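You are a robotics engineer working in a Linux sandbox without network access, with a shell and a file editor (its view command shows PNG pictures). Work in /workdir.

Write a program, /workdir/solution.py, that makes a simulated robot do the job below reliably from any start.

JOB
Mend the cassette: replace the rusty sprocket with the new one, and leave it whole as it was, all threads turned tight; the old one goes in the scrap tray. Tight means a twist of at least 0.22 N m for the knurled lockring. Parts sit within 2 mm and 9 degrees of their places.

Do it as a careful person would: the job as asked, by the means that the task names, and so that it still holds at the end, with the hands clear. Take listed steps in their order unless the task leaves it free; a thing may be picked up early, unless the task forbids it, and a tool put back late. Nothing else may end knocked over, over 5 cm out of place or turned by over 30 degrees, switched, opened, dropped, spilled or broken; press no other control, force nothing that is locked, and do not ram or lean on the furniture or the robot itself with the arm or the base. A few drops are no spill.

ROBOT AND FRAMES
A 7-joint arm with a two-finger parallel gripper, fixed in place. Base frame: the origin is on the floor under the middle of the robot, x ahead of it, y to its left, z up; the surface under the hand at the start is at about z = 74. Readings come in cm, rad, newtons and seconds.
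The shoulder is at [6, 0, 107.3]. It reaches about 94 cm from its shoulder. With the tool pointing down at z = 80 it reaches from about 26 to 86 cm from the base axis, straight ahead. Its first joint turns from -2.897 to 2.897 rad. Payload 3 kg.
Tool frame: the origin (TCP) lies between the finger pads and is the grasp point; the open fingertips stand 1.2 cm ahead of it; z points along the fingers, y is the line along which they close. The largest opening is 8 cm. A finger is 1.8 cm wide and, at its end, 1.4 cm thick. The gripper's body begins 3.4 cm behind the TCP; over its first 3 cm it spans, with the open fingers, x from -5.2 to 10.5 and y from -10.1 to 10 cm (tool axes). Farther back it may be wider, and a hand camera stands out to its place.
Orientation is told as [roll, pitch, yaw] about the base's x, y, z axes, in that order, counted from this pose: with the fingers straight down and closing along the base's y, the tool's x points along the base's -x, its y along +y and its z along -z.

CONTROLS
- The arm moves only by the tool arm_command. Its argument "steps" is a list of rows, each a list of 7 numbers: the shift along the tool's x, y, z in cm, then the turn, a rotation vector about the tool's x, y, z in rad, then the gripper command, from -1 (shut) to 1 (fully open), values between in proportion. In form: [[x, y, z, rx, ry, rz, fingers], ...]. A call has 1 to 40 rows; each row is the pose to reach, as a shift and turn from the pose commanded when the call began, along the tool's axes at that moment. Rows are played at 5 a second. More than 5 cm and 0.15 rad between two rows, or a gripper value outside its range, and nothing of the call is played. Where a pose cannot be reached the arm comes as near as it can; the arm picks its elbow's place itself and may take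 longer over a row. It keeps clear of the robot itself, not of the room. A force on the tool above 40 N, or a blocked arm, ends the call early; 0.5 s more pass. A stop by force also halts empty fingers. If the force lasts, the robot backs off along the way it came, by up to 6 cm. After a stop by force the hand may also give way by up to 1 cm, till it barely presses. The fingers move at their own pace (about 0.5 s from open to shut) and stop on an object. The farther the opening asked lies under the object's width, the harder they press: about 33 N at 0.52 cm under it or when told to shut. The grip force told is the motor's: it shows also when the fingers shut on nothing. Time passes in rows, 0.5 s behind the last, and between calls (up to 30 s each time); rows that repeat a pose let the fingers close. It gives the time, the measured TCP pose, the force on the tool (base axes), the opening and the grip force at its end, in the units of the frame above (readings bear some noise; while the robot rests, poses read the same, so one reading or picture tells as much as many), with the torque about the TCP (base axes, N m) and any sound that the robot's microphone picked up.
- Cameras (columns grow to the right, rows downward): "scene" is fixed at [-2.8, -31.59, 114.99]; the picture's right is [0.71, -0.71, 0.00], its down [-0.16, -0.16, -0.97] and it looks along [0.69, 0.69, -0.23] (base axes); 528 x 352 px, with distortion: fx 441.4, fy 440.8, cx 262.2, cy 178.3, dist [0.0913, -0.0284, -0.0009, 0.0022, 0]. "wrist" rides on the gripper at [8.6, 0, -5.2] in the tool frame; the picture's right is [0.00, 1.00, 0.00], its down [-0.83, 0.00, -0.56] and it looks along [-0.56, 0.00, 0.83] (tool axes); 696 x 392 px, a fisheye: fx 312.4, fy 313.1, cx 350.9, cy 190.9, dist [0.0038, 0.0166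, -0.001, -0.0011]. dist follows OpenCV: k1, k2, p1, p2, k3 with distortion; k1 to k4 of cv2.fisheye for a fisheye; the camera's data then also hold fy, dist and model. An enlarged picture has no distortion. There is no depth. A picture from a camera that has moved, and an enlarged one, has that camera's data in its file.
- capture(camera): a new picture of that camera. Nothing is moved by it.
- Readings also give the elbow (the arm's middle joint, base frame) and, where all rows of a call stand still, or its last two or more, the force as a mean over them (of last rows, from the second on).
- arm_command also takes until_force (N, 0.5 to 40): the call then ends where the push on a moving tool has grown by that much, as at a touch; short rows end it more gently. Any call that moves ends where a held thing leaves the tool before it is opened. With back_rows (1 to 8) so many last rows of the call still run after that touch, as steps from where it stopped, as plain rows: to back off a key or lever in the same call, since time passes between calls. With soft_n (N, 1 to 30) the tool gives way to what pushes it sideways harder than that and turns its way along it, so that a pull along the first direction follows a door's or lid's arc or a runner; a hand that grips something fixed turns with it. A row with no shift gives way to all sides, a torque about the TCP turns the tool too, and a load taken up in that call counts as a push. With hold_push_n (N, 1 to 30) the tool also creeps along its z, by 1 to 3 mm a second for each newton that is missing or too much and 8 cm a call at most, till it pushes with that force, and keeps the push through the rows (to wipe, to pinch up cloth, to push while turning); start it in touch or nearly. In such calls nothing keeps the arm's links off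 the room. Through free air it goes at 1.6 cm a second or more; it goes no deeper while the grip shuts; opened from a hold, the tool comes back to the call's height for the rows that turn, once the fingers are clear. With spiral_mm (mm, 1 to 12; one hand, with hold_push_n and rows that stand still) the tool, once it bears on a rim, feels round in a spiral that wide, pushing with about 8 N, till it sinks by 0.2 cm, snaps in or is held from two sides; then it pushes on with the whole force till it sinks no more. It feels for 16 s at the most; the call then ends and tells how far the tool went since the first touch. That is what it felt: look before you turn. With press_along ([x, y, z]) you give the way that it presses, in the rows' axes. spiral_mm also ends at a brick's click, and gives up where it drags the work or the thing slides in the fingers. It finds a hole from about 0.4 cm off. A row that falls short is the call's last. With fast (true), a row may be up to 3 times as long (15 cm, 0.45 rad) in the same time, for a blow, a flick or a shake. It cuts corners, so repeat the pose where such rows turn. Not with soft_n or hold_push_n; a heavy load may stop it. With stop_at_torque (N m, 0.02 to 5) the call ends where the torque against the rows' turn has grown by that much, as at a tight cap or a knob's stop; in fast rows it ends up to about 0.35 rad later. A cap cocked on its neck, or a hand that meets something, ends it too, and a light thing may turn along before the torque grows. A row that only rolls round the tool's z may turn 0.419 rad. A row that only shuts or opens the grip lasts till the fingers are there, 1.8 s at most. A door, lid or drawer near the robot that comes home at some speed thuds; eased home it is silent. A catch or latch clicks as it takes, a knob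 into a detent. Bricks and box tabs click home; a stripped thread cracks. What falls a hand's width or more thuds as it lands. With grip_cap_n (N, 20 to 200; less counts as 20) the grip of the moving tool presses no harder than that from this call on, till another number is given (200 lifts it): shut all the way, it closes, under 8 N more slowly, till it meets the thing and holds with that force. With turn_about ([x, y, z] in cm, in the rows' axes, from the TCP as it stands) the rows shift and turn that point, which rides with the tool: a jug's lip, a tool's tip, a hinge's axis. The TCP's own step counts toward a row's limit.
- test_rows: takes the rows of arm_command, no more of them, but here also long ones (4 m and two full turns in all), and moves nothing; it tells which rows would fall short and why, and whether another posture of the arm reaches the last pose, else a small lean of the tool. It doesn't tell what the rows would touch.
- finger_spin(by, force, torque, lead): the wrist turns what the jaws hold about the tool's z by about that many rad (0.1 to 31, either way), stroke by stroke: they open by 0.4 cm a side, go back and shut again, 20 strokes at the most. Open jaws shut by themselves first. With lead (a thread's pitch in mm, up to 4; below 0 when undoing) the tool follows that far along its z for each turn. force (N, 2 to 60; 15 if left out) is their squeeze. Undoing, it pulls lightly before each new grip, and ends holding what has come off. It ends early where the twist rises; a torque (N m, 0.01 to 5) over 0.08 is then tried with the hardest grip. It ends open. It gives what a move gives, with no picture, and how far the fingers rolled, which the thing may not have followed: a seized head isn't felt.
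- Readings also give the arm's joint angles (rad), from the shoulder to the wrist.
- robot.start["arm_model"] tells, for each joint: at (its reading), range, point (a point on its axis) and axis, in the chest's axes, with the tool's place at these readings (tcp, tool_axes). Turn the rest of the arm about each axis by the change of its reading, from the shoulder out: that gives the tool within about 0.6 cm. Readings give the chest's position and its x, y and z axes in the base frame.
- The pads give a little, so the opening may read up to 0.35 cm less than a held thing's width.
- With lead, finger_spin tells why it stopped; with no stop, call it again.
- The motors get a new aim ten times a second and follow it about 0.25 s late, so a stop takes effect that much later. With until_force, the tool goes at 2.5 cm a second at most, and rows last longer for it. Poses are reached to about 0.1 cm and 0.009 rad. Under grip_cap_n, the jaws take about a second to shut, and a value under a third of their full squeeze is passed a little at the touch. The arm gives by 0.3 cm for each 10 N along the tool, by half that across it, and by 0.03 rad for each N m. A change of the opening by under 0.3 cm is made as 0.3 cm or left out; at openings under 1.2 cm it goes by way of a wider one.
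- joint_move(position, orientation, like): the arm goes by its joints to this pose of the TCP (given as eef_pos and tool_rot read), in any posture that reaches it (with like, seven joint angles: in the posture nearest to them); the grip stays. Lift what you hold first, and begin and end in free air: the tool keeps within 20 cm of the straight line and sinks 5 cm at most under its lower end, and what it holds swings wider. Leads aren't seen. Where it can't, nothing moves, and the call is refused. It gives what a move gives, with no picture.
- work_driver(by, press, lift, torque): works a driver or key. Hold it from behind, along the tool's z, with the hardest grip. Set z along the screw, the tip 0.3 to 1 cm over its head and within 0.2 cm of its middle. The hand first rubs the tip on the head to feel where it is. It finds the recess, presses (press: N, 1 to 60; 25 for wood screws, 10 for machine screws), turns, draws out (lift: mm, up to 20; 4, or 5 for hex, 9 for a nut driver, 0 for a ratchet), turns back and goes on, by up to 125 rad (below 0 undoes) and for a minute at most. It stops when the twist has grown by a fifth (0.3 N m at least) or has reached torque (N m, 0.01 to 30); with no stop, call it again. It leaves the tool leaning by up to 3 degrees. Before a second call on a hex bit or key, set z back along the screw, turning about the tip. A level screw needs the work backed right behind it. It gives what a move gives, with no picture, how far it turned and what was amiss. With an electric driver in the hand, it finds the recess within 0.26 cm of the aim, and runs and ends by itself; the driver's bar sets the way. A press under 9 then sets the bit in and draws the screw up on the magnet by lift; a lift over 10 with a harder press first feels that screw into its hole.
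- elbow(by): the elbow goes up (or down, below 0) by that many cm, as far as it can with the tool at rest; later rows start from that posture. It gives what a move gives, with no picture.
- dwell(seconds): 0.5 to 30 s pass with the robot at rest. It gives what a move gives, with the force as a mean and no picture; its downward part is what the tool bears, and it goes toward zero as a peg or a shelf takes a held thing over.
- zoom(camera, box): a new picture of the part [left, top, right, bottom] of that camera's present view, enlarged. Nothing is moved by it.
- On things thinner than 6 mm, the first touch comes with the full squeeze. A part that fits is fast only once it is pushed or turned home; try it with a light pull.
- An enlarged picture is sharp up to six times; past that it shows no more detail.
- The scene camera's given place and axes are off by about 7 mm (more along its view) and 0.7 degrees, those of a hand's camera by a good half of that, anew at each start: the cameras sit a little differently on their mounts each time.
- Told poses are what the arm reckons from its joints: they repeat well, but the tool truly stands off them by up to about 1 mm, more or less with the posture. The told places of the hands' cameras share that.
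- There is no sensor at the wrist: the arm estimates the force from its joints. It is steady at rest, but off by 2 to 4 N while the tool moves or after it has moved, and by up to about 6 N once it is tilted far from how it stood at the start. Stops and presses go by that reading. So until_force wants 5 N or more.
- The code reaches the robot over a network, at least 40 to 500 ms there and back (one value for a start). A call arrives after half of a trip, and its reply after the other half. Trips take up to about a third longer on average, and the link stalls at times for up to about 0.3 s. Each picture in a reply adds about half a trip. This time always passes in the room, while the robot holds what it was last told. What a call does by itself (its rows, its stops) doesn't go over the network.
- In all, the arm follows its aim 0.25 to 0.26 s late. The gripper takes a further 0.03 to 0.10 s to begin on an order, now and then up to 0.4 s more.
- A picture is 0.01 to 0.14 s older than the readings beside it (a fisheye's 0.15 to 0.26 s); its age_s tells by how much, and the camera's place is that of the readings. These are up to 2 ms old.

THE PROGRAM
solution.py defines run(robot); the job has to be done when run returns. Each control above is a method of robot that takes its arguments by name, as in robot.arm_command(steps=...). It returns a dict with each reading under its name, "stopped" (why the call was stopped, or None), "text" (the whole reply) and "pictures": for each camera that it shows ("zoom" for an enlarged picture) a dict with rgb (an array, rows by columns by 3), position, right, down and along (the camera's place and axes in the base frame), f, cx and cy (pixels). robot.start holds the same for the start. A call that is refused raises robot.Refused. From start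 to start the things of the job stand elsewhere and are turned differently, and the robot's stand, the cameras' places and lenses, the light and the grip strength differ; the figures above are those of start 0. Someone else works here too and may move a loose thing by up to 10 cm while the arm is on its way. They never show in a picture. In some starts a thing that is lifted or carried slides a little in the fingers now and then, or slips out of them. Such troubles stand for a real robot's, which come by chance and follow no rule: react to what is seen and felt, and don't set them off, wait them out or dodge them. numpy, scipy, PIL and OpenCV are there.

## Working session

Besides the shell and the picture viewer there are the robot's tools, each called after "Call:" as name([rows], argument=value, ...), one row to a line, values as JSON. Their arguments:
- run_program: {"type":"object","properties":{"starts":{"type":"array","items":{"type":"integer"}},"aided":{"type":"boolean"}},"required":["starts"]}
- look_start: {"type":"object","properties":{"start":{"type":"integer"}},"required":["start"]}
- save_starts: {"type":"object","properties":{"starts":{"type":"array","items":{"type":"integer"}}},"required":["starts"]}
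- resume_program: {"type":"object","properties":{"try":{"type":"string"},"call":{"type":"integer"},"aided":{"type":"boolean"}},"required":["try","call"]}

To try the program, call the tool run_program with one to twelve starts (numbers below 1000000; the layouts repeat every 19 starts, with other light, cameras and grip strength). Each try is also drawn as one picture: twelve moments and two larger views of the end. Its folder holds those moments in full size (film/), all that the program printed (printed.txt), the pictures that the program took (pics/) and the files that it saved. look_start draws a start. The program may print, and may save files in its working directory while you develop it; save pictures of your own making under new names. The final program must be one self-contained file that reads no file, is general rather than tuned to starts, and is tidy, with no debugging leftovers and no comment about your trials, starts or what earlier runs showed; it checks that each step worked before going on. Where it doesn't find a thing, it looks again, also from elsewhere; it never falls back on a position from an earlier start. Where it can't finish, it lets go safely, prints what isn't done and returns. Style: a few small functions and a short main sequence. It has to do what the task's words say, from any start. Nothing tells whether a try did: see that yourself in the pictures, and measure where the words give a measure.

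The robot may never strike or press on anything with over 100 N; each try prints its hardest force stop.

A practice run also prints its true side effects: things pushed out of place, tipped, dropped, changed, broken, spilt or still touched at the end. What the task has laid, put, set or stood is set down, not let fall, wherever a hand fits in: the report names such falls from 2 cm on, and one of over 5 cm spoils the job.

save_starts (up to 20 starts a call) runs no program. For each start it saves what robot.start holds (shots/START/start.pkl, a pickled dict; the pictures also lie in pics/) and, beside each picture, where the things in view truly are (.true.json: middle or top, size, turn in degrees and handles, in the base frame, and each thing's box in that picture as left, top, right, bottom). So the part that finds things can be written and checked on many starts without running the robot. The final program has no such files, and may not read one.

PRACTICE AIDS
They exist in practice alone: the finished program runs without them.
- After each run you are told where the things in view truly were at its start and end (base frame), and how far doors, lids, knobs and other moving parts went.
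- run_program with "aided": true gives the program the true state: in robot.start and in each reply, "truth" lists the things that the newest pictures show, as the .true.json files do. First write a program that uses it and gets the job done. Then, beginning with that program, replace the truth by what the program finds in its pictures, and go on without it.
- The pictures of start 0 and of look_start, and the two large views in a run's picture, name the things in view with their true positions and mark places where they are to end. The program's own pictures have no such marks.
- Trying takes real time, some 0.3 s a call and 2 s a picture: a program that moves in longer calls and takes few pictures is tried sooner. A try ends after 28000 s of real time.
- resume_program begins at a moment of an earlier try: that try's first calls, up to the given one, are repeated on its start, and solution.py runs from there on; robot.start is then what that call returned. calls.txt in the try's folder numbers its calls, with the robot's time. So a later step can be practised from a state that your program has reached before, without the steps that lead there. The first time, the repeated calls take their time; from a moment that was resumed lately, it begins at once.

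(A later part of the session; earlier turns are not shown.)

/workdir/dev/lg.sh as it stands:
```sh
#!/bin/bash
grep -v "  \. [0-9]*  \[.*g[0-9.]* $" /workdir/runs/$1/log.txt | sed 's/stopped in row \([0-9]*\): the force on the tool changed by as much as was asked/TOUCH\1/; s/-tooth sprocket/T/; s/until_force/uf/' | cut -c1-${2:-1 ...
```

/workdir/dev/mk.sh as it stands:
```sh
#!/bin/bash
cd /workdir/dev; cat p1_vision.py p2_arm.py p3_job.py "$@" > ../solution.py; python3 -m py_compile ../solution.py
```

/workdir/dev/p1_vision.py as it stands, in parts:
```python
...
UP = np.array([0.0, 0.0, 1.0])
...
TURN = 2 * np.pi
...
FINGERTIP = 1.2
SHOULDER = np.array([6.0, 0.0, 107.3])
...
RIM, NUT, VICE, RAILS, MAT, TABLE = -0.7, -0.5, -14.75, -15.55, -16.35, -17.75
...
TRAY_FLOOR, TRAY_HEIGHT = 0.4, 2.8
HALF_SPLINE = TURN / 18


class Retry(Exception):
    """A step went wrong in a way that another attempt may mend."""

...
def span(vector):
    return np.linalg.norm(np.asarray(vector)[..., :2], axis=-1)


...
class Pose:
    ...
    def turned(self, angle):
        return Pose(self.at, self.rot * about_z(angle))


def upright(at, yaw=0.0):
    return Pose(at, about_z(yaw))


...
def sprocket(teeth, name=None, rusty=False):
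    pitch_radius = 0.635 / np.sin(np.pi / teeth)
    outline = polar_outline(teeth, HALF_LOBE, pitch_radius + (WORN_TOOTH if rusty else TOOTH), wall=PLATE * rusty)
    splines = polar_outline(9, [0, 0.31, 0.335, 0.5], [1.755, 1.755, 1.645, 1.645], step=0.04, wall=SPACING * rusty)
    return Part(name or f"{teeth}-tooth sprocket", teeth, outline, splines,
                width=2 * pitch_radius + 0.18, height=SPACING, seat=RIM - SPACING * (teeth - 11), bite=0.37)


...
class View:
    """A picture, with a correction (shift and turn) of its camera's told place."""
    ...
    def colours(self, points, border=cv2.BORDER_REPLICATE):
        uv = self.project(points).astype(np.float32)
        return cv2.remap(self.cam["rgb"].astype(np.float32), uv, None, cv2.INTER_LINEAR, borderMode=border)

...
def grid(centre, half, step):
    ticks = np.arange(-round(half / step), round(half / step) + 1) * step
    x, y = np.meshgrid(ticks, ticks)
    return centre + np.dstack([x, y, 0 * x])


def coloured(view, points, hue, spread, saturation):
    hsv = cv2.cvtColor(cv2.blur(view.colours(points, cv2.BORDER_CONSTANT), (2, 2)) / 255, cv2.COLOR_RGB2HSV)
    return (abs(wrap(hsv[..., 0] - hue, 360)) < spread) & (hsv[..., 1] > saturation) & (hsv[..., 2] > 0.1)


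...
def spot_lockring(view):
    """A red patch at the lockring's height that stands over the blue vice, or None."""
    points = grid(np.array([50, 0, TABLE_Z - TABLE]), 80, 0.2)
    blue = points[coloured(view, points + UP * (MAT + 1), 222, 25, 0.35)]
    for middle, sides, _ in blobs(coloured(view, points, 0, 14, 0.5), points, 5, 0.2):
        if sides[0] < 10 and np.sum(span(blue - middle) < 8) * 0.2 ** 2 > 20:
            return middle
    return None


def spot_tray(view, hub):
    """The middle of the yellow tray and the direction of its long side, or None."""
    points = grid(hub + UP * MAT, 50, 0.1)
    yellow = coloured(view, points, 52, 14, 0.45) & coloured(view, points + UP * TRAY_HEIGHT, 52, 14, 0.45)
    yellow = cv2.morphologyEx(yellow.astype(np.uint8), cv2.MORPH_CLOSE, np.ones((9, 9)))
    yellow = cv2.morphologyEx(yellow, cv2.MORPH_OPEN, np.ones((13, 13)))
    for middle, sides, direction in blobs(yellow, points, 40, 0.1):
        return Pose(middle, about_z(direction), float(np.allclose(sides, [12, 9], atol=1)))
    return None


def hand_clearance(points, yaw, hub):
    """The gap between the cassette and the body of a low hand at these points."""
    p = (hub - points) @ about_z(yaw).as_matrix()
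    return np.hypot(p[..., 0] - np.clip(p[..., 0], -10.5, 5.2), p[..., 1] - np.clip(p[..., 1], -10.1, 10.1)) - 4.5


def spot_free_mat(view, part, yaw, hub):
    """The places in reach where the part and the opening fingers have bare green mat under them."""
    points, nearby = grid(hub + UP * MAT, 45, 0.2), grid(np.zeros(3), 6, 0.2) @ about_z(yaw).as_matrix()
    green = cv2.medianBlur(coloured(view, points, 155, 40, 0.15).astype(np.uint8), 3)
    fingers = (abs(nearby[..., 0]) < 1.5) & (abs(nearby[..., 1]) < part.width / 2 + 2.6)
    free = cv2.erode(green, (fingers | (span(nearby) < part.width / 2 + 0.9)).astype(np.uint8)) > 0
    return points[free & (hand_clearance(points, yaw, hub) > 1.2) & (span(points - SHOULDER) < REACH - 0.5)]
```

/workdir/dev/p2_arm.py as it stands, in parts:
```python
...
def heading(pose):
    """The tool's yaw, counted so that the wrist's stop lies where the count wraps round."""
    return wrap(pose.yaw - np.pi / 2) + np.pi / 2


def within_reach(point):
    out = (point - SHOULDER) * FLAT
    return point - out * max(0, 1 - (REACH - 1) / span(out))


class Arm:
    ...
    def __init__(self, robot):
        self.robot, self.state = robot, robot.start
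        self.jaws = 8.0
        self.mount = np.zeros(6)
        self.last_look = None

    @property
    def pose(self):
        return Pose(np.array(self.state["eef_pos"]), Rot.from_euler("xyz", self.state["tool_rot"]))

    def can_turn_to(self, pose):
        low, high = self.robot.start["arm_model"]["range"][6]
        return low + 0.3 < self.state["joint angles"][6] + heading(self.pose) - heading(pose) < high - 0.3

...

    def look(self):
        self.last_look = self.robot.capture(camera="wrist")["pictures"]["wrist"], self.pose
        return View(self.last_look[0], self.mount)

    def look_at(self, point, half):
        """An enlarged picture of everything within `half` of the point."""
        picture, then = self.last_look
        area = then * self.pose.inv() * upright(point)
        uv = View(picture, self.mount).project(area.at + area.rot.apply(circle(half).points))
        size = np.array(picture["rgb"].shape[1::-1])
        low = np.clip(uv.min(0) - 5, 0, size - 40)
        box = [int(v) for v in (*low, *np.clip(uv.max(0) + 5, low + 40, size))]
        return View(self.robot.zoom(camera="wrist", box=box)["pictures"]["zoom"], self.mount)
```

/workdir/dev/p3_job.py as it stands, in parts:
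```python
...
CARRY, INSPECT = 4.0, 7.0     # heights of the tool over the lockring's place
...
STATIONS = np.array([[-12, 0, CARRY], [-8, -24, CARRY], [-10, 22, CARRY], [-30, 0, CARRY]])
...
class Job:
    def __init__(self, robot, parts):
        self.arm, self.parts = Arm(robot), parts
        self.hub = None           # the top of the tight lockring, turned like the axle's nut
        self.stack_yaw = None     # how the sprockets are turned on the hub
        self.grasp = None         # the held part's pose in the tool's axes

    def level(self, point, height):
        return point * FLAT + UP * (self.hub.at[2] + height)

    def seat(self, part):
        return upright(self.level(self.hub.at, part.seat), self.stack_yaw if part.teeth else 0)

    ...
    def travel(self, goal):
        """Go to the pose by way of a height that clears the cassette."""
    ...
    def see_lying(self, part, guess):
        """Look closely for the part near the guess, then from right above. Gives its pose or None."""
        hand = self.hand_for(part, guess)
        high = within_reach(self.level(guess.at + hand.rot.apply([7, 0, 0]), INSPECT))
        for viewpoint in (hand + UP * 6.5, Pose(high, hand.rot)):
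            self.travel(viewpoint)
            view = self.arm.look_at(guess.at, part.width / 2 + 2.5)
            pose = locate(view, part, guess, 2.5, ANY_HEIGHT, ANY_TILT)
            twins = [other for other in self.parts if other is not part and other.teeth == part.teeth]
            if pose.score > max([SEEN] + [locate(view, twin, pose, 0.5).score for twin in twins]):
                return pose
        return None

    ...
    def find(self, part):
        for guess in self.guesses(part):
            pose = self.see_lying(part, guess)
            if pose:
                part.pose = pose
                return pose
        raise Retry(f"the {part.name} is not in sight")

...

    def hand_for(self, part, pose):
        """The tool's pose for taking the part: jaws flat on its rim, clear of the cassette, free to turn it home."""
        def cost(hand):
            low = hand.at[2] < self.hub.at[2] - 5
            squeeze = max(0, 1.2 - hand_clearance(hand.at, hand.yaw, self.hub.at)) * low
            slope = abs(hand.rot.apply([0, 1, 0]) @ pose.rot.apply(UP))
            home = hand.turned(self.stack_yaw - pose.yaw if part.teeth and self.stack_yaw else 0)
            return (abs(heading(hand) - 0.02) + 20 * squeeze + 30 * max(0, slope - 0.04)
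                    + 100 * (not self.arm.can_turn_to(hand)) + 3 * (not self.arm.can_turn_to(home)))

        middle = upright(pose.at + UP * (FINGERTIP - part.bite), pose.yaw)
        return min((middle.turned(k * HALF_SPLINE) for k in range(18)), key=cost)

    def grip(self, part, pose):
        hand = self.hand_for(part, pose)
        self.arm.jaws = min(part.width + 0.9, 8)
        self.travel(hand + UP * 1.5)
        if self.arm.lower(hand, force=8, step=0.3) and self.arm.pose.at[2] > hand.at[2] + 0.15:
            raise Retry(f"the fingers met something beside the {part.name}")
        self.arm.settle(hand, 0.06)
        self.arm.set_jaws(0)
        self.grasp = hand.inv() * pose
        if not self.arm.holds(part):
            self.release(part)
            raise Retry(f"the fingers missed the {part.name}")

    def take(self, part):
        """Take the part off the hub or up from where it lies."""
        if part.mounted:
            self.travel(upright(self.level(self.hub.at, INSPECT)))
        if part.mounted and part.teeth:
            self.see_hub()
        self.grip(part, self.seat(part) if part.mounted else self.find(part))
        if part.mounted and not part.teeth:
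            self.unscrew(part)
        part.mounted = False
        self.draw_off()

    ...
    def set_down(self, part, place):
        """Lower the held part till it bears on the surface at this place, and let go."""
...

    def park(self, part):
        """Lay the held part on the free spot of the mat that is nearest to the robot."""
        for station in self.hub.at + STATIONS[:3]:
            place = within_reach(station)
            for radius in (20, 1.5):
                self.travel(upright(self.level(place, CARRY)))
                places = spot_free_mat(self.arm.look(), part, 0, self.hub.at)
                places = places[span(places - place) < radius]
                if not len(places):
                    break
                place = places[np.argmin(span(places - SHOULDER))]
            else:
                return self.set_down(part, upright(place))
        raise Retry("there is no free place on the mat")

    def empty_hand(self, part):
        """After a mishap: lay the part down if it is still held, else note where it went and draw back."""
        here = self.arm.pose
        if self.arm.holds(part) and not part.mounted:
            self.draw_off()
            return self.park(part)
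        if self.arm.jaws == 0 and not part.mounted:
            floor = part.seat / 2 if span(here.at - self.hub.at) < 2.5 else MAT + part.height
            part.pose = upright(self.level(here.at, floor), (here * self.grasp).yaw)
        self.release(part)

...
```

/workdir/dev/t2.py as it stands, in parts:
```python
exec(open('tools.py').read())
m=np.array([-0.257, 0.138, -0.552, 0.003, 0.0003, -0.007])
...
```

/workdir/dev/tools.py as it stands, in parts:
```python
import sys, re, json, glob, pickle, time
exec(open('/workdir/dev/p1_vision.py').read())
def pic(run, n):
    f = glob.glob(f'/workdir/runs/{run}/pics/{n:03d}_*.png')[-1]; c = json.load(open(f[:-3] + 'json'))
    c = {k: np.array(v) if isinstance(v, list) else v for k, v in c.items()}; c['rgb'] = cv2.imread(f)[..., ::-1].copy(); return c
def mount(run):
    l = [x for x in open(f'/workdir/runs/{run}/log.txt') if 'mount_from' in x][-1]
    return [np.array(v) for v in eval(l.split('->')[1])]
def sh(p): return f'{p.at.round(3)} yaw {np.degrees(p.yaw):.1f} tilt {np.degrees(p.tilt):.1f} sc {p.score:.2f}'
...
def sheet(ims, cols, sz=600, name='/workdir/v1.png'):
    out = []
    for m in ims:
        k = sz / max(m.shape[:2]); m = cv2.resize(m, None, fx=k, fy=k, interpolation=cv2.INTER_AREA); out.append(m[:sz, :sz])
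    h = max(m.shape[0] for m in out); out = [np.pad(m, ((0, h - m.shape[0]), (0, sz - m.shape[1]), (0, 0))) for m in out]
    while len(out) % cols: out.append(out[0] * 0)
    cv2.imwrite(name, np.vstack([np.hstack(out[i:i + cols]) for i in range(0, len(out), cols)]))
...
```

```bash
cd /workdir/dev; ls ../runs/014_start7/pics | grep wrist.png | tail -4 | tr '\n' ' '; ls ../runs/014_start10/pics | grep wrist.png | tail -4 | tr '\n' ' '; cat > t5.py <<'E'
exec(open('tools.py').read())
ims=[]
for run in ('014_start7','014_start10'):
    m,hub,_=mount(run)
    ns=sorted(int(f.split('/')[-1][:3]) for f in glob.glob(f'../runs/{run}/pics/*_wrist.png'))[-3:]
    for n in ns:
        v=View(pic(run,n),m); pts=grid(hub+UP*MAT,45,0.2)
        im=v.colours(pts,cv2.BORDER_CONSTANT)[...,::-1].astype(np.uint8).copy(); g=coloured(v,pts,155,40,.15)
        im[g]=im[g]*.6+np.array([0,100,0]); im[abs(span(pts-SHOULDER)-77)<.15]=(0,0,255); im[abs(hand_clearance(pts,0,hub)-1.2)<.15]=(255,0,0)
        fr=spot_free_mat(v,sprocket(15),0,hub); print(len(fr))
        ims.append(im[::-1])
sheet(ims,3,480)
E
python3 t5.py; ./lg.sh 014_start10 150 | head -120 | grep -v "#"
```

```text
179_wrist.png 181_wrist.png 183_wrist.png 186_wrist.png 180_wrist.png 182_wrist.png 184_wrist.png 187_wrist.png 0
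0
0
0
0
0
   0    0.0 measure_hub lockring
   0    0.0  find_hub 
   0    0.0   spot_lockring -> [73.0, 31.8, 91.75]
   2    3.2   spot_lockring -> [74.1, 31.4, 91.75]
   4    5.3  locate -> <[74.88, 31.39, 91.36] y-0.0 t1.7 s0.73>
   6    7.5  locate -> <[74.92, 31.38, 91.27] y0.0 t0.4 s0.75>
   8   10.1  locate -> <[74.92, 31.29, 91.35] y-0.0 t1.3 s0.71>
  10   13.7  locate -> <[74.69, 31.74, 91.35] y-0.0 t1.1 s0.74>
  12   17.5  locate -> <[74.24, 31.58, 91.31] y0.0 t0.9 s0.72>
  14   19.5  locate -> <[74.24, 31.62, 91.27] y-0.0 t0.3 s0.82>
  16   23.0  locate -> <[74.69, 31.76, 91.26] y-0.0 t0.5 s0.73>
  18   26.8  locate -> <[74.93, 31.34, 91.29] y-0.0 t0.8 s0.74>
  18   26.8  mount_from -> ([0.10557, -0.05737, -0.67719, -6e-05, -0.00288, -0.00175], [74.569, 31.413, 91.75], 0.011)
  21   32.7      . 23 {'uf': 5} [74.55, 31.42, 92.96] [0.005, -0.002, 0.003] F[-1.7, -0.1, 1.0] Tz-0.09 op2.02 g0.1 TOUCH11
  22   34.0  touch -> 91.76
  22   34.0  mount_from -> ([0.10549, -0.05169, -0.6855, -5e-05, -0.00287, -0.00175], [74.569, 31.413, 91.76], 0.011)
  22   34.0 lay_aside lockring
  23   35.5  grip lockring <[74.57, 31.41, 91.76] y0.0 t0.0 s0.00>
  25   38.9      . 6 {'uf': 8} [74.59, 31.4, 92.44] [0.0, 0.003, 0.004] F[-2.5, 1.0, -0.3] Tz0.11 op4.91 g0.0 
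  26   40.2  unscrew lockring
  27  107.2      . finger_spin {'by': -31, 'lead': -1.1, 'force': 40} [74.63, 31.41, 92.79] [0.002, 0.005, -2.257] F[-2.9, 1.0, -1.6] Tz0.04 op5.86 g0
  28  124.7      . finger_spin {'by': -31, 'lead': -1.1, 'force': 40} [74.61, 31.35, 93.37] [0.0, 0.005, -2.257] F[-3.4, 1.3, -0.9] Tz0.03 op3.86 g41.
  29  125.8     . 2 {'uf': 25} [74.62, 31.36, 93.74] [0.0, 0.007, -2.257] F[-3.1, -1.1, -2.6] Tz-0.04 op3.86 g41.5 
  29  125.8  park lockring
  35  136.8   set_down lockring <[61.37, 18.01, 75.41] y0.0 t0.0 s0.00>
  37  141.3       . 7 {'uf': 9} [61.39, 17.98, 77.97] [0.002, 0.0, 0.003] F[-0.2, -1.2, 1.1] Tz0.25 op3.84 g40.2 
  38  143.9       . 16 {'uf': 5} [61.39, 18.03, 77.35] [0.002, 0.0, -0.005] F[-2.0, -0.7, -0.1] Tz0.25 op3.84 g40.8 TOUCH10
  40  147.0 read_splines 11T
  40  147.0  see_lying 11T <[74.57, 31.41, 91.06] y0.0 t0.0 s0.00>
  43  151.2   locate -> <[74.6, 31.41, 91.02] y-89.6 t0.1 s0.78>
  43  151.2  see_lying -> <[74.6, 31.41, 91.02] y-89.6 t0.1 s0.78>
  43  151.2 lay_aside 11T
  45  153.1  see_hub -> <[74.58, 31.4, 91.76] y0.0 t0.0 s0.62>
  45  153.1  grip 11T <[74.58, 31.4, 91.06] y-89.6 t0.0 s0.00>
  47  156.7      . 5 {'uf': 8} [74.58, 31.39, 91.89] [-0.002, -0.007, 0.185] F[-1.2, -0.1, 1.2] Tz0.12 op5.54 g0.0 
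  49  160.2     . 8 {'uf': 25} [74.59, 31.38, 93.81] [-0.005, -0.003, 0.185] F[-2.0, 1.4, -2.1] Tz0.01 op4.54 g41.0 
  49  160.2  park 11T
  54  165.1   set_down 11T <[61.78, 25.0, 75.41] y0.0 t0.0 s0.00>
  56  169.7       . 7 {'uf': 9} [61.73, 25.02, 77.45] [0.001, -0.006, 0.0] F[-0.5, 0.4, 1.0] Tz0.23 op4.54 g40.7 
  57  172.5       . 16 {'uf': 5} [61.78, 25.01, 76.76] [0.007, 0.002, 0.0] F[-2.1, 0.0, -0.3] Tz0.21 op4.54 g41.3 TOUCH11
  59  175.6 lay_aside 12T
  62  179.3  see_hub -> <[74.56, 31.4, 91.76] y-0.5 t0.0 s0.75>
  62  179.3  grip 12T <[74.56, 31.4, 90.58] y-89.6 t0.0 s0.00>
  64  183.1      . 6 {'uf': 8} [74.56, 31.4, 91.4] [-0.002, 0.0, 0.178] F[-2.8, 0.6, -0.2] Tz0.17 op6.03 g0.0 
  66  187.6     . 10 {'uf': 25} [74.57, 31.39, 93.74] [-0.002, -0.002, 0.181] F[-1.2, 0.7, -2.8] Tz-0.05 op4.91 g40.7 
  66  187.6  park 12T
  71  191.8   set_down 12T <[61.96, 32.4, 75.41] y0.0 t0.0 s0.00>
  73  196.2       . 7 {'uf': 9} [61.94, 32.41, 77.37] [0.004, 0.004, 0.002] F[-3.3, -0.4, 0.6] Tz0.1 op4.91 g40.7 
  74  199.2       . 15 {'uf': 5} [61.95, 32.44, 76.71] [0.003, 0.003, -0.007] F[-3.3, 2.5, 0.1] Tz0.12 op4.91 g41.1 TOUCH12
  76  202.3 lay_aside 13T
  79  206.3  see_hub -> <[74.55, 31.41, 91.76] y0.5 t0.0 s0.77>
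  79  206.3  grip 13T <[74.55, 31.41, 90.11] y-89.6 t0.0 s0.00>
  81  210.3      . 6 {'uf': 8} [74.55, 31.47, 90.91] [0.005, 0.0, 0.184] F[-2.1, -0.1, -0.9] Tz0.16 op6.43 g0.0 
  84  215.4     . 12 {'uf': 25} [74.57, 31.36, 93.73] [0.0, -0.003, 0.183] F[-0.9, -1.2, -1.7] Tz0.05 op5.31 g40.6 
  84  215.4  park 13T
  89  220.3   set_down 13T <[62.15, 40.21, 75.41] y0.0 t0.0 s0.00>
  91  225.0       . 7 {'uf': 9} [62.13, 40.17, 77.4] [0.002, 0.0, 0.007] F[-1.7, 1.2, 0.1] Tz0.13 op5.31 g40.8 
  92  227.9       . 15 {'uf': 5} [62.13, 40.27, 76.66] [0.002, 0.0, -0.001] F[-2.2, -0.5, 0.3] Tz0.09 op5.31 g41.5 TOUCH11
  94  231.0 lay_aside 14T
  97  235.1  see_hub -> <[74.57, 31.41, 91.76] y0.1 t0.0 s0.74>
  97  235.1  grip 14T <[74.57, 31.41, 89.64] y-89.6 t0.0 s0.00>
  99  239.1      . 6 {'uf': 8} [74.58, 31.38, 90.47] [0.0, 0.002, 0.182] F[-0.7, -1.9, 0.5] Tz0.2 op6.8 g0.0 
 101  243.9     . 14 {'uf': 25} [74.58, 31.37, 93.75] [0.001, 0.002, 0.182] F[-1.9, -0.6, -0.8] Tz-0.01 op5.71 g40.9 
 101  243.9  park 14T
 106  249.3   set_down 14T <[62.37, 48.61, 75.41] y0.0 t0.0 s0.00>
 108  253.9       . 7 {'uf': 9} [62.35, 48.54, 77.46] [0.003, -0.004, 0.005] F[-2.4, 0.7, -1.7] Tz0.22 op5.71 g41.5 
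 109  256.6       . 16 {'uf': 5} [62.35, 48.58, 76.77] [0.003, -0.002, 0.005] F[-2.7, 0.2, 1.2] Tz0.24 op5.71 g40.9 TOUCH10
 111  259.5 lay_aside 15T
 114  264.1  see_hub -> <[74.57, 31.39, 91.76] y0.2 t0.0 s0.74>
 114  264.1  grip 15T <[74.57, 31.39, 89.16] y-89.6 t0.0 s0.00>
 116  268.0      . 6 {'uf': 8} [74.59, 31.41, 89.91] [0.002, 0.0, 0.178] F[-2.3, -1.4, 1.0] Tz0.23 op7.2 g0.1 
 119  273.8     . 15 {'uf': 25} [74.53, 31.33, 93.75] [0.002, 0.0, 0.187] F[-0.9, 1.0, -4.1] Tz0.08 op6.11 g41.0 
 119  273.8  park 15T
 126  284.1   !! Retry in park: there is no free place on the mat
lay_aside, 15T: there is no free place on the mat
 126  284.1 empty_hand 15T
 126  284.1  park 15T
 132  294.4   !! Retry in park: there is no free place on the mat
lay_aside, 15T: there is no free place on the mat
 132  294.4 empty_hand 15T
 132  294.4  park 15T
 138  304.6   !! Retry in park: there is no free place on the mat
lay_aside, 15T: there is no free place on the mat
 138  304.6 empty_hand 15T
 138  304.6  park 15T
```

View /workdir/v1.png

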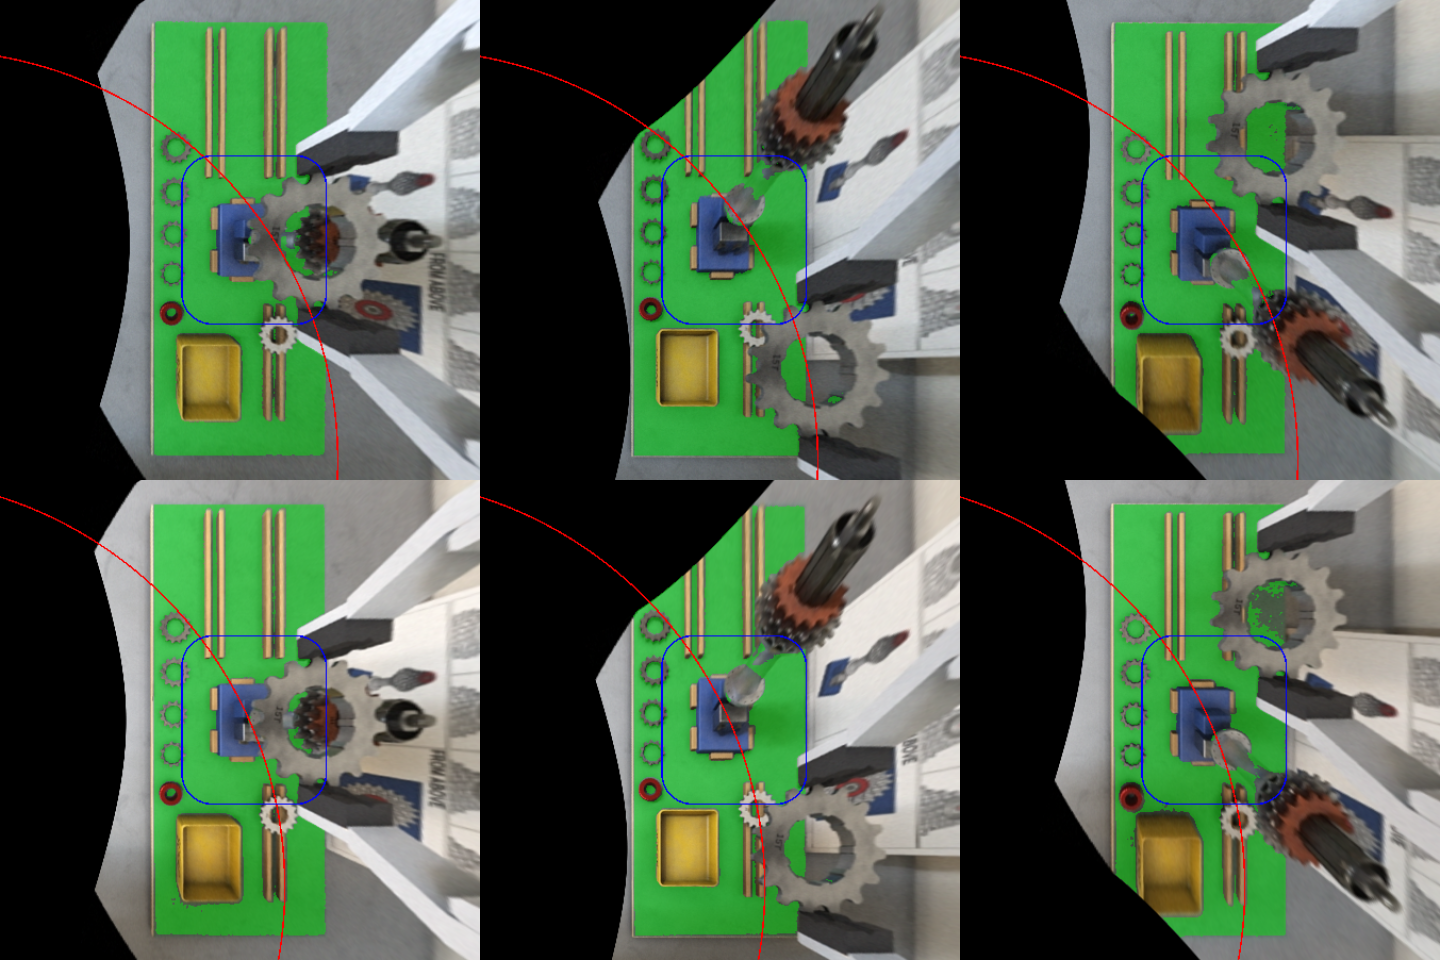

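```bash
cd /workdir/dev; python3 - <<'E'
import json,glob,numpy as np
for s in range(19):
    seen={}
    for f in glob.glob(f'../shots/{s}/pics/*.true.json'):
        j=json.load(open(f)); j=j if isinstance(j,list) else j.get('things',j)
        for t in j:
            if 'centre' in t: seen[(t['name'],tuple(t['centre']))]=t
    hub=[np.array(k[1]) for k in seen if 'hub' in k[0]][0]
    print(s,hub[:2],[(k[0],(np.array(k[1])-hub)[:2].round().astype(int).tolist(),[round(x) for x in t.get('size',[])]) for k,t in seen.items() if not any(w in k[0] for w in('sprocket','hub','lockring','tray','board','leaflet'))])
E
```

```text
0 [64.6 31.4] []Traceback (most recent call last):
  File "<stdin>", line 8, in <module>
IndexError: list index out of range
```

```bash
cd /workdir/dev; python3 - <<'E'
exec(open('tools.py').read())
ims=[]
for s in range(19):
    st=pickle.load(open(f'../shots/{s}/start.pkl','rb'))
    ims.append(st['pictures']['scene']['rgb'][...,::-1].copy())
    print(s,st['eef_pos'],[None if (m:=spot_lockring(View(p))) is None else m[:2].round(1).tolist() for p in st['pictures'].values()])
sheet(ims,5,330)
E
```

```text
0 [34.43, 35.51, 109.84] [[60.8, 29.7], [65.6, 31.1]]
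1 [44.27, 23.33, 119.52] [[62.1, 34.1], [64.3, 31.7]]
2 [48.38, 24.79, 115.66] [[70.5, 21.6], [68.6, 21.8]]
3 [43.82, 28.08, 109.92] [[64.0, 30.6], [63.6, 31.6]]
4 [33.04, 26.31, 115.7] [[64.1, 28.1], [63.7, 26.6]]
5 [49.83, -13.15, 112.26] [[61.6, 34.5], [64.5, 31.0]]
6 [46.66, -16.73, 110.15] [[64.4, 32.0], [64.2, 31.1]]
7 [35.28, 12.87, 119.11] [[60.5, 45.0], [63.7, 40.7]]
8 [39.35, 5.38, 109.8] [[62.7, 33.5], [64.0, 31.6]]
9 [46.68, 8.01, 118.74] [[65.3, 25.9], [64.3, 25.9]]
10 [37.08, 38.71, 112.13] [[76.0, 31.8], [73.0, 31.8]]
11 [37.54, 26.55, 118.4] [[63.6, 36.6], [63.6, 35.7]]
12 [44.64, -20.27, 110.02] [[68.5, 28.1], [68.1, 24.9]]
13 [44.12, -3.52, 114.9] [[65.0, 32.8], [63.6, 30.2]]
14 [51.55, -7.21, 119.44] [[65.0, 30.3], [64.7, 32.1]]
15 [46.82, 19.36, 115.33] [[64.0, 31.1], [63.7, 30.7]]
16 [36.79, 36.12, 117.76] [[64.1, 34.7], [64.1, 31.2]]
17 [49.59, -0.8, 111.5] [[69.4, 26.3], [63.9, 30.2]]
18 [35.12, -13.6, 119.76] [[62.2, 33.7], [62.8, 29.9]]
```

View /workdir/v1.png

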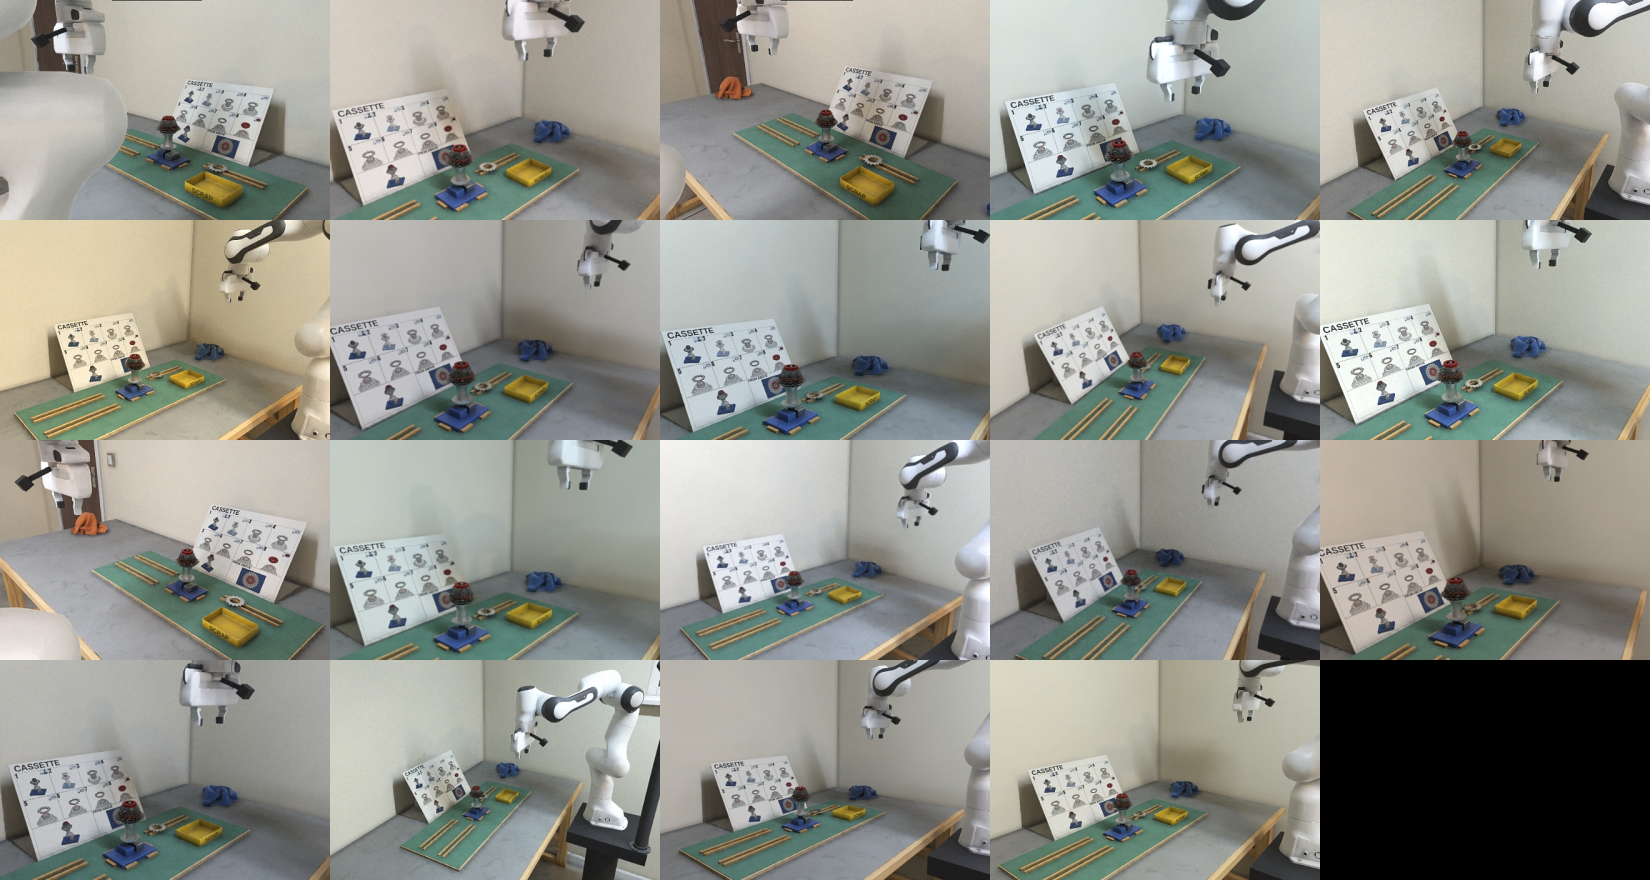

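```bash
cd /workdir/dev; python3 - <<'E'
exec(open('tools.py').read())
for s in range(19):
    st=pickle.load(open(f'../shots/{s}/start.pkl','rb')); v=View(st['pictures']['wrist']); hub=spot_lockring(v)
    def hs(off,h):
        c=cv2.cvtColor(v.colours(grid(hub+off,h,.2))/255,cv2.COLOR_RGB2HSV).reshape(-1,3); return '(%3.0f %.2f %.2f)'%tuple(np.median(c,0))
    t=spot_tray(v,hub)
    print(s,'mat',hs([-12,-6,MAT],2),'table',hs([-20,-20,TABLE],2),'tray',hs([-7,-24,MAT+1],2),'new',hs([6,-19.3,RAILS+.4],.3),t and ((t.at-hub)[:2].round(1),t.score))
E
python3 - <<'E'
s=open('/workdir/dev/p1_vision.py').read()
def rep(a,b):
    global s
    assert s.count(a)==1,(a,s.count(a)); s=s.replace(a,b)
rep('coloured(view, points, 155, 40, 0.15)','coloured(view, points, GREEN)')
rep('coloured(view, points + UP * (MAT + 1), 222, 25, 0.35)','coloured(view, points + UP * VICE, BLUE)')
rep('coloured(view, points, 0, 14, 0.5)','coloured(view, points, RED)')
rep('coloured(view, points, 52, 14, 0.45) & coloured(view, points + UP * TRAY_HEIGHT, 52, 14, 0.45)','coloured(view, points, YELLOW) & coloured(view, points + UP * TRAY_HEIGHT, YELLOW)')
rep('''def coloured(view, points, hue, spread, saturation):
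''','''def coloured(view, points, colour):
    hue, spread, saturation = colour
''')
rep('''HALF_SPLINE = TURN / 18
''','''HALF_SPLINE = TURN / 18

# Colours as hue and its spread in degrees, and the least saturation
RED, YELLOW, GREEN, BLUE = (0, 14, 0.5), (52, 14, 0.45), (155, 40, 0.15), (222, 25, 0.35)
''')
open('/workdir/dev/p1_vision.py','w').write(s)
s=open('/workdir/dev/p3_job.py').read()
a=s.index('    def park('); b=s.index('    def empty_hand')
s=s[:a]+'''    def free_spot(self, part, near, radius, yaws):
        """Look at the mat from over a point. Gives the free place there that is nearest to the robot, or None."""
        self.travel(upright(self.level(near, CARRY), yaws[0]))
        view = self.arm.look()
        for yaw in yaws:
            places = spot_free_mat(view, part, yaw, self.hub.at)
            places = places[span(places - near) < radius]
            if len(places):
                return upright(places[np.argmin(span(places - SHOULDER))], yaw)
        return None

    def park(self, part):
        for station in self.hub.at + STATIONS:
            place = self.free_spot(part, within_reach(station), 20, (0, np.pi / 2))
            place = place and self.free_spot(part, place.at, 3, (place.yaw,))
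            if place:
                return self.set_down(part, place)
        raise Retry("there is no free place on the mat")

'''+s[b:]
a=s.index('    def hand_for('); b=s.index('        self.arm.jaws = min(part.width + 0.9, 8)')
s=s[:a]+'''    def hand_for(self, part, pose, view=None):
        """The tool's pose for taking the part: jaws flat and level on its rim, with room for fingers and hand."""
        def cost(hand):
            lying = hand.at[2] < self.hub.at[2] - 5
            cramp = max(0, 1.2 - hand_clearance(hand.at, hand.yaw, self.hub.at)) * lying
            clutter = finger_clutter(view, part, hand) if view and lying else 0
            slope = abs(hand.rot.apply([0, 1, 0]) @ pose.rot.apply(UP))
            home = hand.turned(self.stack_yaw - pose.yaw if part.teeth and lying else 0)
            return (abs(heading(hand) - 0.02) + 20 * cramp + 8 * clutter + 30 * max(0, slope - 0.04)
                    + 100 * (not self.arm.can_turn_to(hand)) + 3 * (not self.arm.can_turn_to(home)))

        middle = upright(pose.at + UP * (FINGERTIP - part.bite), pose.yaw)
        return min((middle.turned(k * HALF_SPLINE) for k in range(18)), key=cost)

    def grip(self, part, pose, view=None):
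        hand = self.hand_for(part, pose, view)
'''+s[b:]
rep('''            view = self.arm.look_at(guess.at, part.width / 2 + 2.5)
''','''            view = self.close_view = self.arm.look_at(guess.at, part.width / 2 + 4)
''')
rep('''        self.grasp = None         # the held part's pose in the tool's axes
''','''        self.grasp = None         # the held part's pose in the tool's axes
        self.close_view = None    # the newest picture of a lying part
''')
rep("self.grip(part, self.seat(part) if part.mounted else self.find(part))","self.grip(part, self.seat(part) if part.mounted else self.find(part), self.close_view)")
open('/workdir/dev/p3_job.py','w').write(s)
s=open('/workdir/dev/p1_vision.py').read()
rep('def spot_free_mat','''def finger_clutter(view, part, hand):
    """The share of the ground under the open fingers that is not bare mat."""
    patches = [grid(np.array([0, side * (part.width / 2 + 1.4), -FINGERTIP]), 0.9, 0.1) for side in (1, -1)]
    return 1 - coloured(view, hand.at + np.vstack(patches) @ hand.rot.as_matrix().T, GREEN).mean()


def spot_free_mat''')
open('/workdir/dev/p1_vision.py','w').write(s)
E
./mk.sh p9_log.py
```

```text
0 mat (155 0.29 0.55) table (198 0.05 0.66) tray ( 47 0.67 0.81) new ( 35 0.25 0.49) (array([ -7.1, -25. ]), 1.0)
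1 mat (161 0.30 0.50) table (207 0.06 0.57) tray ( 47 0.67 0.65) new ( 47 0.08 0.65) (array([ -6.3, -24.1]), 1.0)
2 mat (162 0.30 0.45) table (211 0.07 0.48) tray ( 44 0.68 0.60) new ( 45 0.07 0.63) (array([ -6.2, -23.8]), 1.0)
3 mat (166 0.32 0.49) table (207 0.10 0.54) tray ( 47 0.66 0.60) new ( 71 0.04 0.59) (array([ -6.1, -23.8]), 1.0)
4 mat (151 0.28 0.52) table ( 70 0.04 0.47) tray ( 43 0.69 0.64) new ( 46 0.10 0.72) (array([ -6.2, -23.8]), 1.0)
5 mat (153 0.29 0.68) table (154 0.03 0.73) tray ( 48 0.67 0.90) new ( 45 0.10 0.87) (array([ -6.8, -23.5]), 1.0)
6 mat (162 0.30 0.56) table (207 0.07 0.64) tray ( 48 0.67 0.76) new ( 42 0.09 0.49) (array([ -6.6, -23.2]), 1.0)
7 mat (164 0.31 0.56) table (207 0.08 0.64) tray ( 49 0.65 0.78) new ( 61 0.05 0.71) (array([ -6.5, -23.6]), 1.0)
8 mat (158 0.29 0.57) table (197 0.04 0.65) tray ( 48 0.67 0.78) new ( 52 0.07 0.74) (array([ -6.3, -24.7]), 0.0)
9 mat (161 0.31 0.59) table (194 0.06 0.55) tray ( 47 0.65 0.72) new ( 71 0.06 0.72) (array([ -6.4, -23.4]), 1.0)
10 mat (143 0.25 0.42) table ( 41 0.02 0.54) tray ( 43 0.69 0.69) new ( 16 0.08 0.22) (array([ -5.6, -24. ]), 1.0)
11 mat (156 0.29 0.61) table (180 0.02 0.68) tray ( 45 0.68 0.81) new ( 43 0.11 0.78) (array([ -6.2, -23.7]), 1.0)
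12 mat (161 0.29 0.51) table (212 0.06 0.49) tray ( 46 0.67 0.67) new ( 42 0.16 0.22) (array([ -6.2, -23. ]), 1.0)
13 mat (164 0.32 0.54) table (204 0.10 0.63) tray ( 50 0.64 0.71) new (136 0.10 0.24) (array([ -6.2, -23.2]), 1.0)
14 mat (162 0.33 0.57) table (193 0.10 0.67) tray ( 51 0.64 0.76) new ( 92 0.05 0.71) (array([ -6.8, -24.5]), 1.0)
15 mat (173 0.33 0.50) table (212 0.17 0.63) tray ( 49 0.63 0.64) new (161 0.03 0.60) (array([ -6.4, -23.4]), 1.0)
16 mat (160 0.32 0.50) table (193 0.07 0.56) tray ( 47 0.67 0.65) new ( 61 0.07 0.65) (array([ -6.5, -24. ]), 1.0)
17 mat (184 0.32 0.54) table (226 0.18 0.69) tray ( 47 0.61 0.69) new (220 0.05 0.50) (array([ -6.7, -23. ]), 1.0)
18 mat (156 0.32 0.51) table (177 0.06 0.57) tray ( 49 0.67 0.67) new ( 47 0.29 0.40) (array([ -5.7, -23. ]), 1.0)
```

Call:
save_starts(starts=[19,20,21,22,23,24,25,26,27,28,29,30,31,32,33,34,35,36,37,38])

```text
shots/19: start.pkl, pics/000_scene.true.json, pics/000_wrist.true.json
shots/20: start.pkl, pics/000_scene.true.json, pics/000_wrist.true.json
shots/21: start.pkl, pics/000_scene.true.json, pics/000_wrist.true.json
shots/22: start.pkl, pics/000_scene.true.json, pics/000_wrist.true.json
shots/23: start.pkl, pics/000_scene.true.json, pics/000_wrist.true.json
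shots/24: start.pkl, pics/000_scene.true.json, pics/000_wrist.true.json
shots/25: start.pkl, pics/000_scene.true.json, pics/000_wrist.true.json
shots/26: start.pkl, pics/000_scene.true.json, pics/000_wrist.true.json
shots/27: start.pkl, pics/000_scene.true.json, pics/000_wrist.true.json
shots/28: start.pkl, pics/000_scene.true.json, pics/000_wrist.true.json
shots/29: start.pkl, pics/000_scene.true.json, pics/000_wrist.true.json
shots/30: start.pkl, pics/000_scene.true.json, pics/000_wrist.true.json
shots/31: start.pkl, pics/000_scene.true.json, pics/000_wrist.true.json
shots/32: start.pkl, pics/000_scene.true.json, pics/000_wrist.true.json
shots/33: start.pkl, pics/000_scene.true.json, pics/000_wrist.true.json
shots/34: start.pkl, pics/000_scene.true.json, pics/000_wrist.true.json
shots/35: start.pkl, pics/000_scene.true.json, pics/000_wrist.true.json
shots/36: start.pkl, pics/000_scene.true.json, pics/000_wrist.true.json
shots/37: start.pkl, pics/000_scene.true.json, pics/000_wrist.true.json
shots/38: start.pkl, pics/000_scene.true.json, pics/000_wrist.true.json
```

```bash
cd /workdir/dev; cat > t6.py <<'E'
exec(open('tools.py').read())
for wb in (0,1):
  R=[]
  for s in range(39):
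    st=pickle.load(open(f'../shots/{s}/start.pkl','rb')); p=st['pictures']['wrist']
    px=p['rgb'][p['rgb'].min(2)>60].astype(float); w=np.median(px/px.mean(1,keepdims=True),0) if wb else 1
    v=View({**p,'rgb':p['rgb']/w}); hub=spot_lockring(v)
    if hub is None: print(s,'no hub'); continue
    def hs(off,h): return np.median(cv2.cvtColor(v.colours(grid(hub+off,h,.2))/255,cv2.COLOR_RGB2HSV).reshape(-1,3),0)[:2]
    R.append(np.r_[hs([-12,-6,MAT],2),hs([-20,-20,TABLE],2),hs([-7,-24,MAT+1],2),hs([-3,4,VICE],1)])
  print(wb,'\n',np.min(R,0).round(2).tolist(),'\n',np.max(R,0).round(2).tolist())
E
python3 t6.py
```

```text
0 
 [143.38999938964844, 0.25, 40.900001525878906, 0.019999999552965164, 42.150001525878906, 0.6100000143051147, 221.2899932861328, 0.38999998569488525] 
 [184.13999938964844, 0.33000001311302185, 244.1199951171875, 0.18000000715255737, 50.939998626708984, 0.7099999785423279, 225.61000061035156, 0.6200000047683716]
1 
 [148.58999633789062, 0.25999999046325684, 33.970001220703125, 0.009999999776482582, 42.09000015258789, 0.6399999856948853, 223.4499969482422, 0.4099999964237213] 
 [167.47999572753906, 0.30000001192092896, 247.8800048828125, 0.09000000357627869, 47.7400016784668, 0.699999988079071, 225.6300048828125, 0.5899999737739563]
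```

```bash
cd /workdir/dev; cat > ed.py <<'E'
class F:
    def __init__(s,n): s.n='/workdir/dev/'+n; s.s=open(s.n).read()
    def rep(s,a,b):
        assert s.s.count(a)==1,(a,s.s.count(a)); s.s=s.s.replace(a,b); open(s.n,'w').write(s.s)
    def cut(s,a,b,t):
        i=s.s.index(a); j=s.s.index(b,i) if b else len(s.s); s.s=s.s[:i]+t+s.s[j:]; open(s.n,'w').write(s.s)
V,A,J,G=F('p1_vision.py'),F('p2_arm.py'),F('p3_job.py'),F('p9_log.py')
E
python3 - <<'E'
from ed import *
V.rep('def coloured(','''def colour_cast(picture):
    """The tint of a picture that shows mostly grey things."""
    pixels = picture["rgb"][picture["rgb"].min(axis=2) > 40].astype(float)
    return np.median(pixels / pixels.mean(axis=1, keepdims=True), axis=0)


def coloured(''')
V.rep('(52, 14, 0.45), (155, 40, 0.15), (222, 25, 0.35)','(48, 14, 0.45), (157, 38, 0.15), (224, 25, 0.3)')
A.rep('''        self.last_look = None
''','''        self.cast = colour_cast(robot.start["pictures"]["wrist"])
        self.last_look = robot.start["pictures"]["wrist"], self.pose
''')
A.cut('    def look(self):','    def look_at','''    def view(self, picture):
        return View({**picture, "rgb": picture["rgb"] / self.cast}, self.mount)

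    def look(self):
        self.last_look = self.robot.capture(camera="wrist")["pictures"]["wrist"], self.pose
        return self.view(self.last_look[0])

''')
A.rep('''return View(self.robot.zoom(camera="wrist", box=box)["pictures"]["zoom"], self.mount)''','''return self.view(self.robot.zoom(camera="wrist", box=box)["pictures"]["zoom"])''')
G.rep("[-900:]","[:500]")
E
./mk.sh p9_log.py; cat > t5.py <<'E'
exec(open('tools.py').read())
for run in ('014_start7','014_start10'):
    m,hub,_=mount(run); c=colour_cast(pic(run,0))
    ns=sorted(int(f.split('/')[-1][:3]) for f in glob.glob(f'../runs/{run}/pics/*_wrist.png'))[-3:]
    for n in ns:
        p=pic(run,n); v=View({**p,'rgb':p['rgb']/c},m); t=spot_tray(v,hub)
        print(len(spot_free_mat(v,sprocket(15),np.pi/2,hub)), t and sh(t))
E
python3 t5.py
```

```text
192 [57.627 17.275 75.47 ] yaw 90.0 tilt 0.0 sc 1.00
505 [57.577 17.325 75.47 ] yaw 90.0 tilt 0.0 sc 1.00
146 [57.727 17.425 75.47 ] yaw 90.0 tilt 0.0 sc 1.00
198 [67.619  7.263 75.41 ] yaw 90.0 tilt 0.0 sc 1.00
441 [67.619  7.413 75.41 ] yaw 90.0 tilt 0.0 sc 1.00
112 [67.619  7.363 75.41 ] yaw 90.0 tilt 0.0 sc 1.00
```

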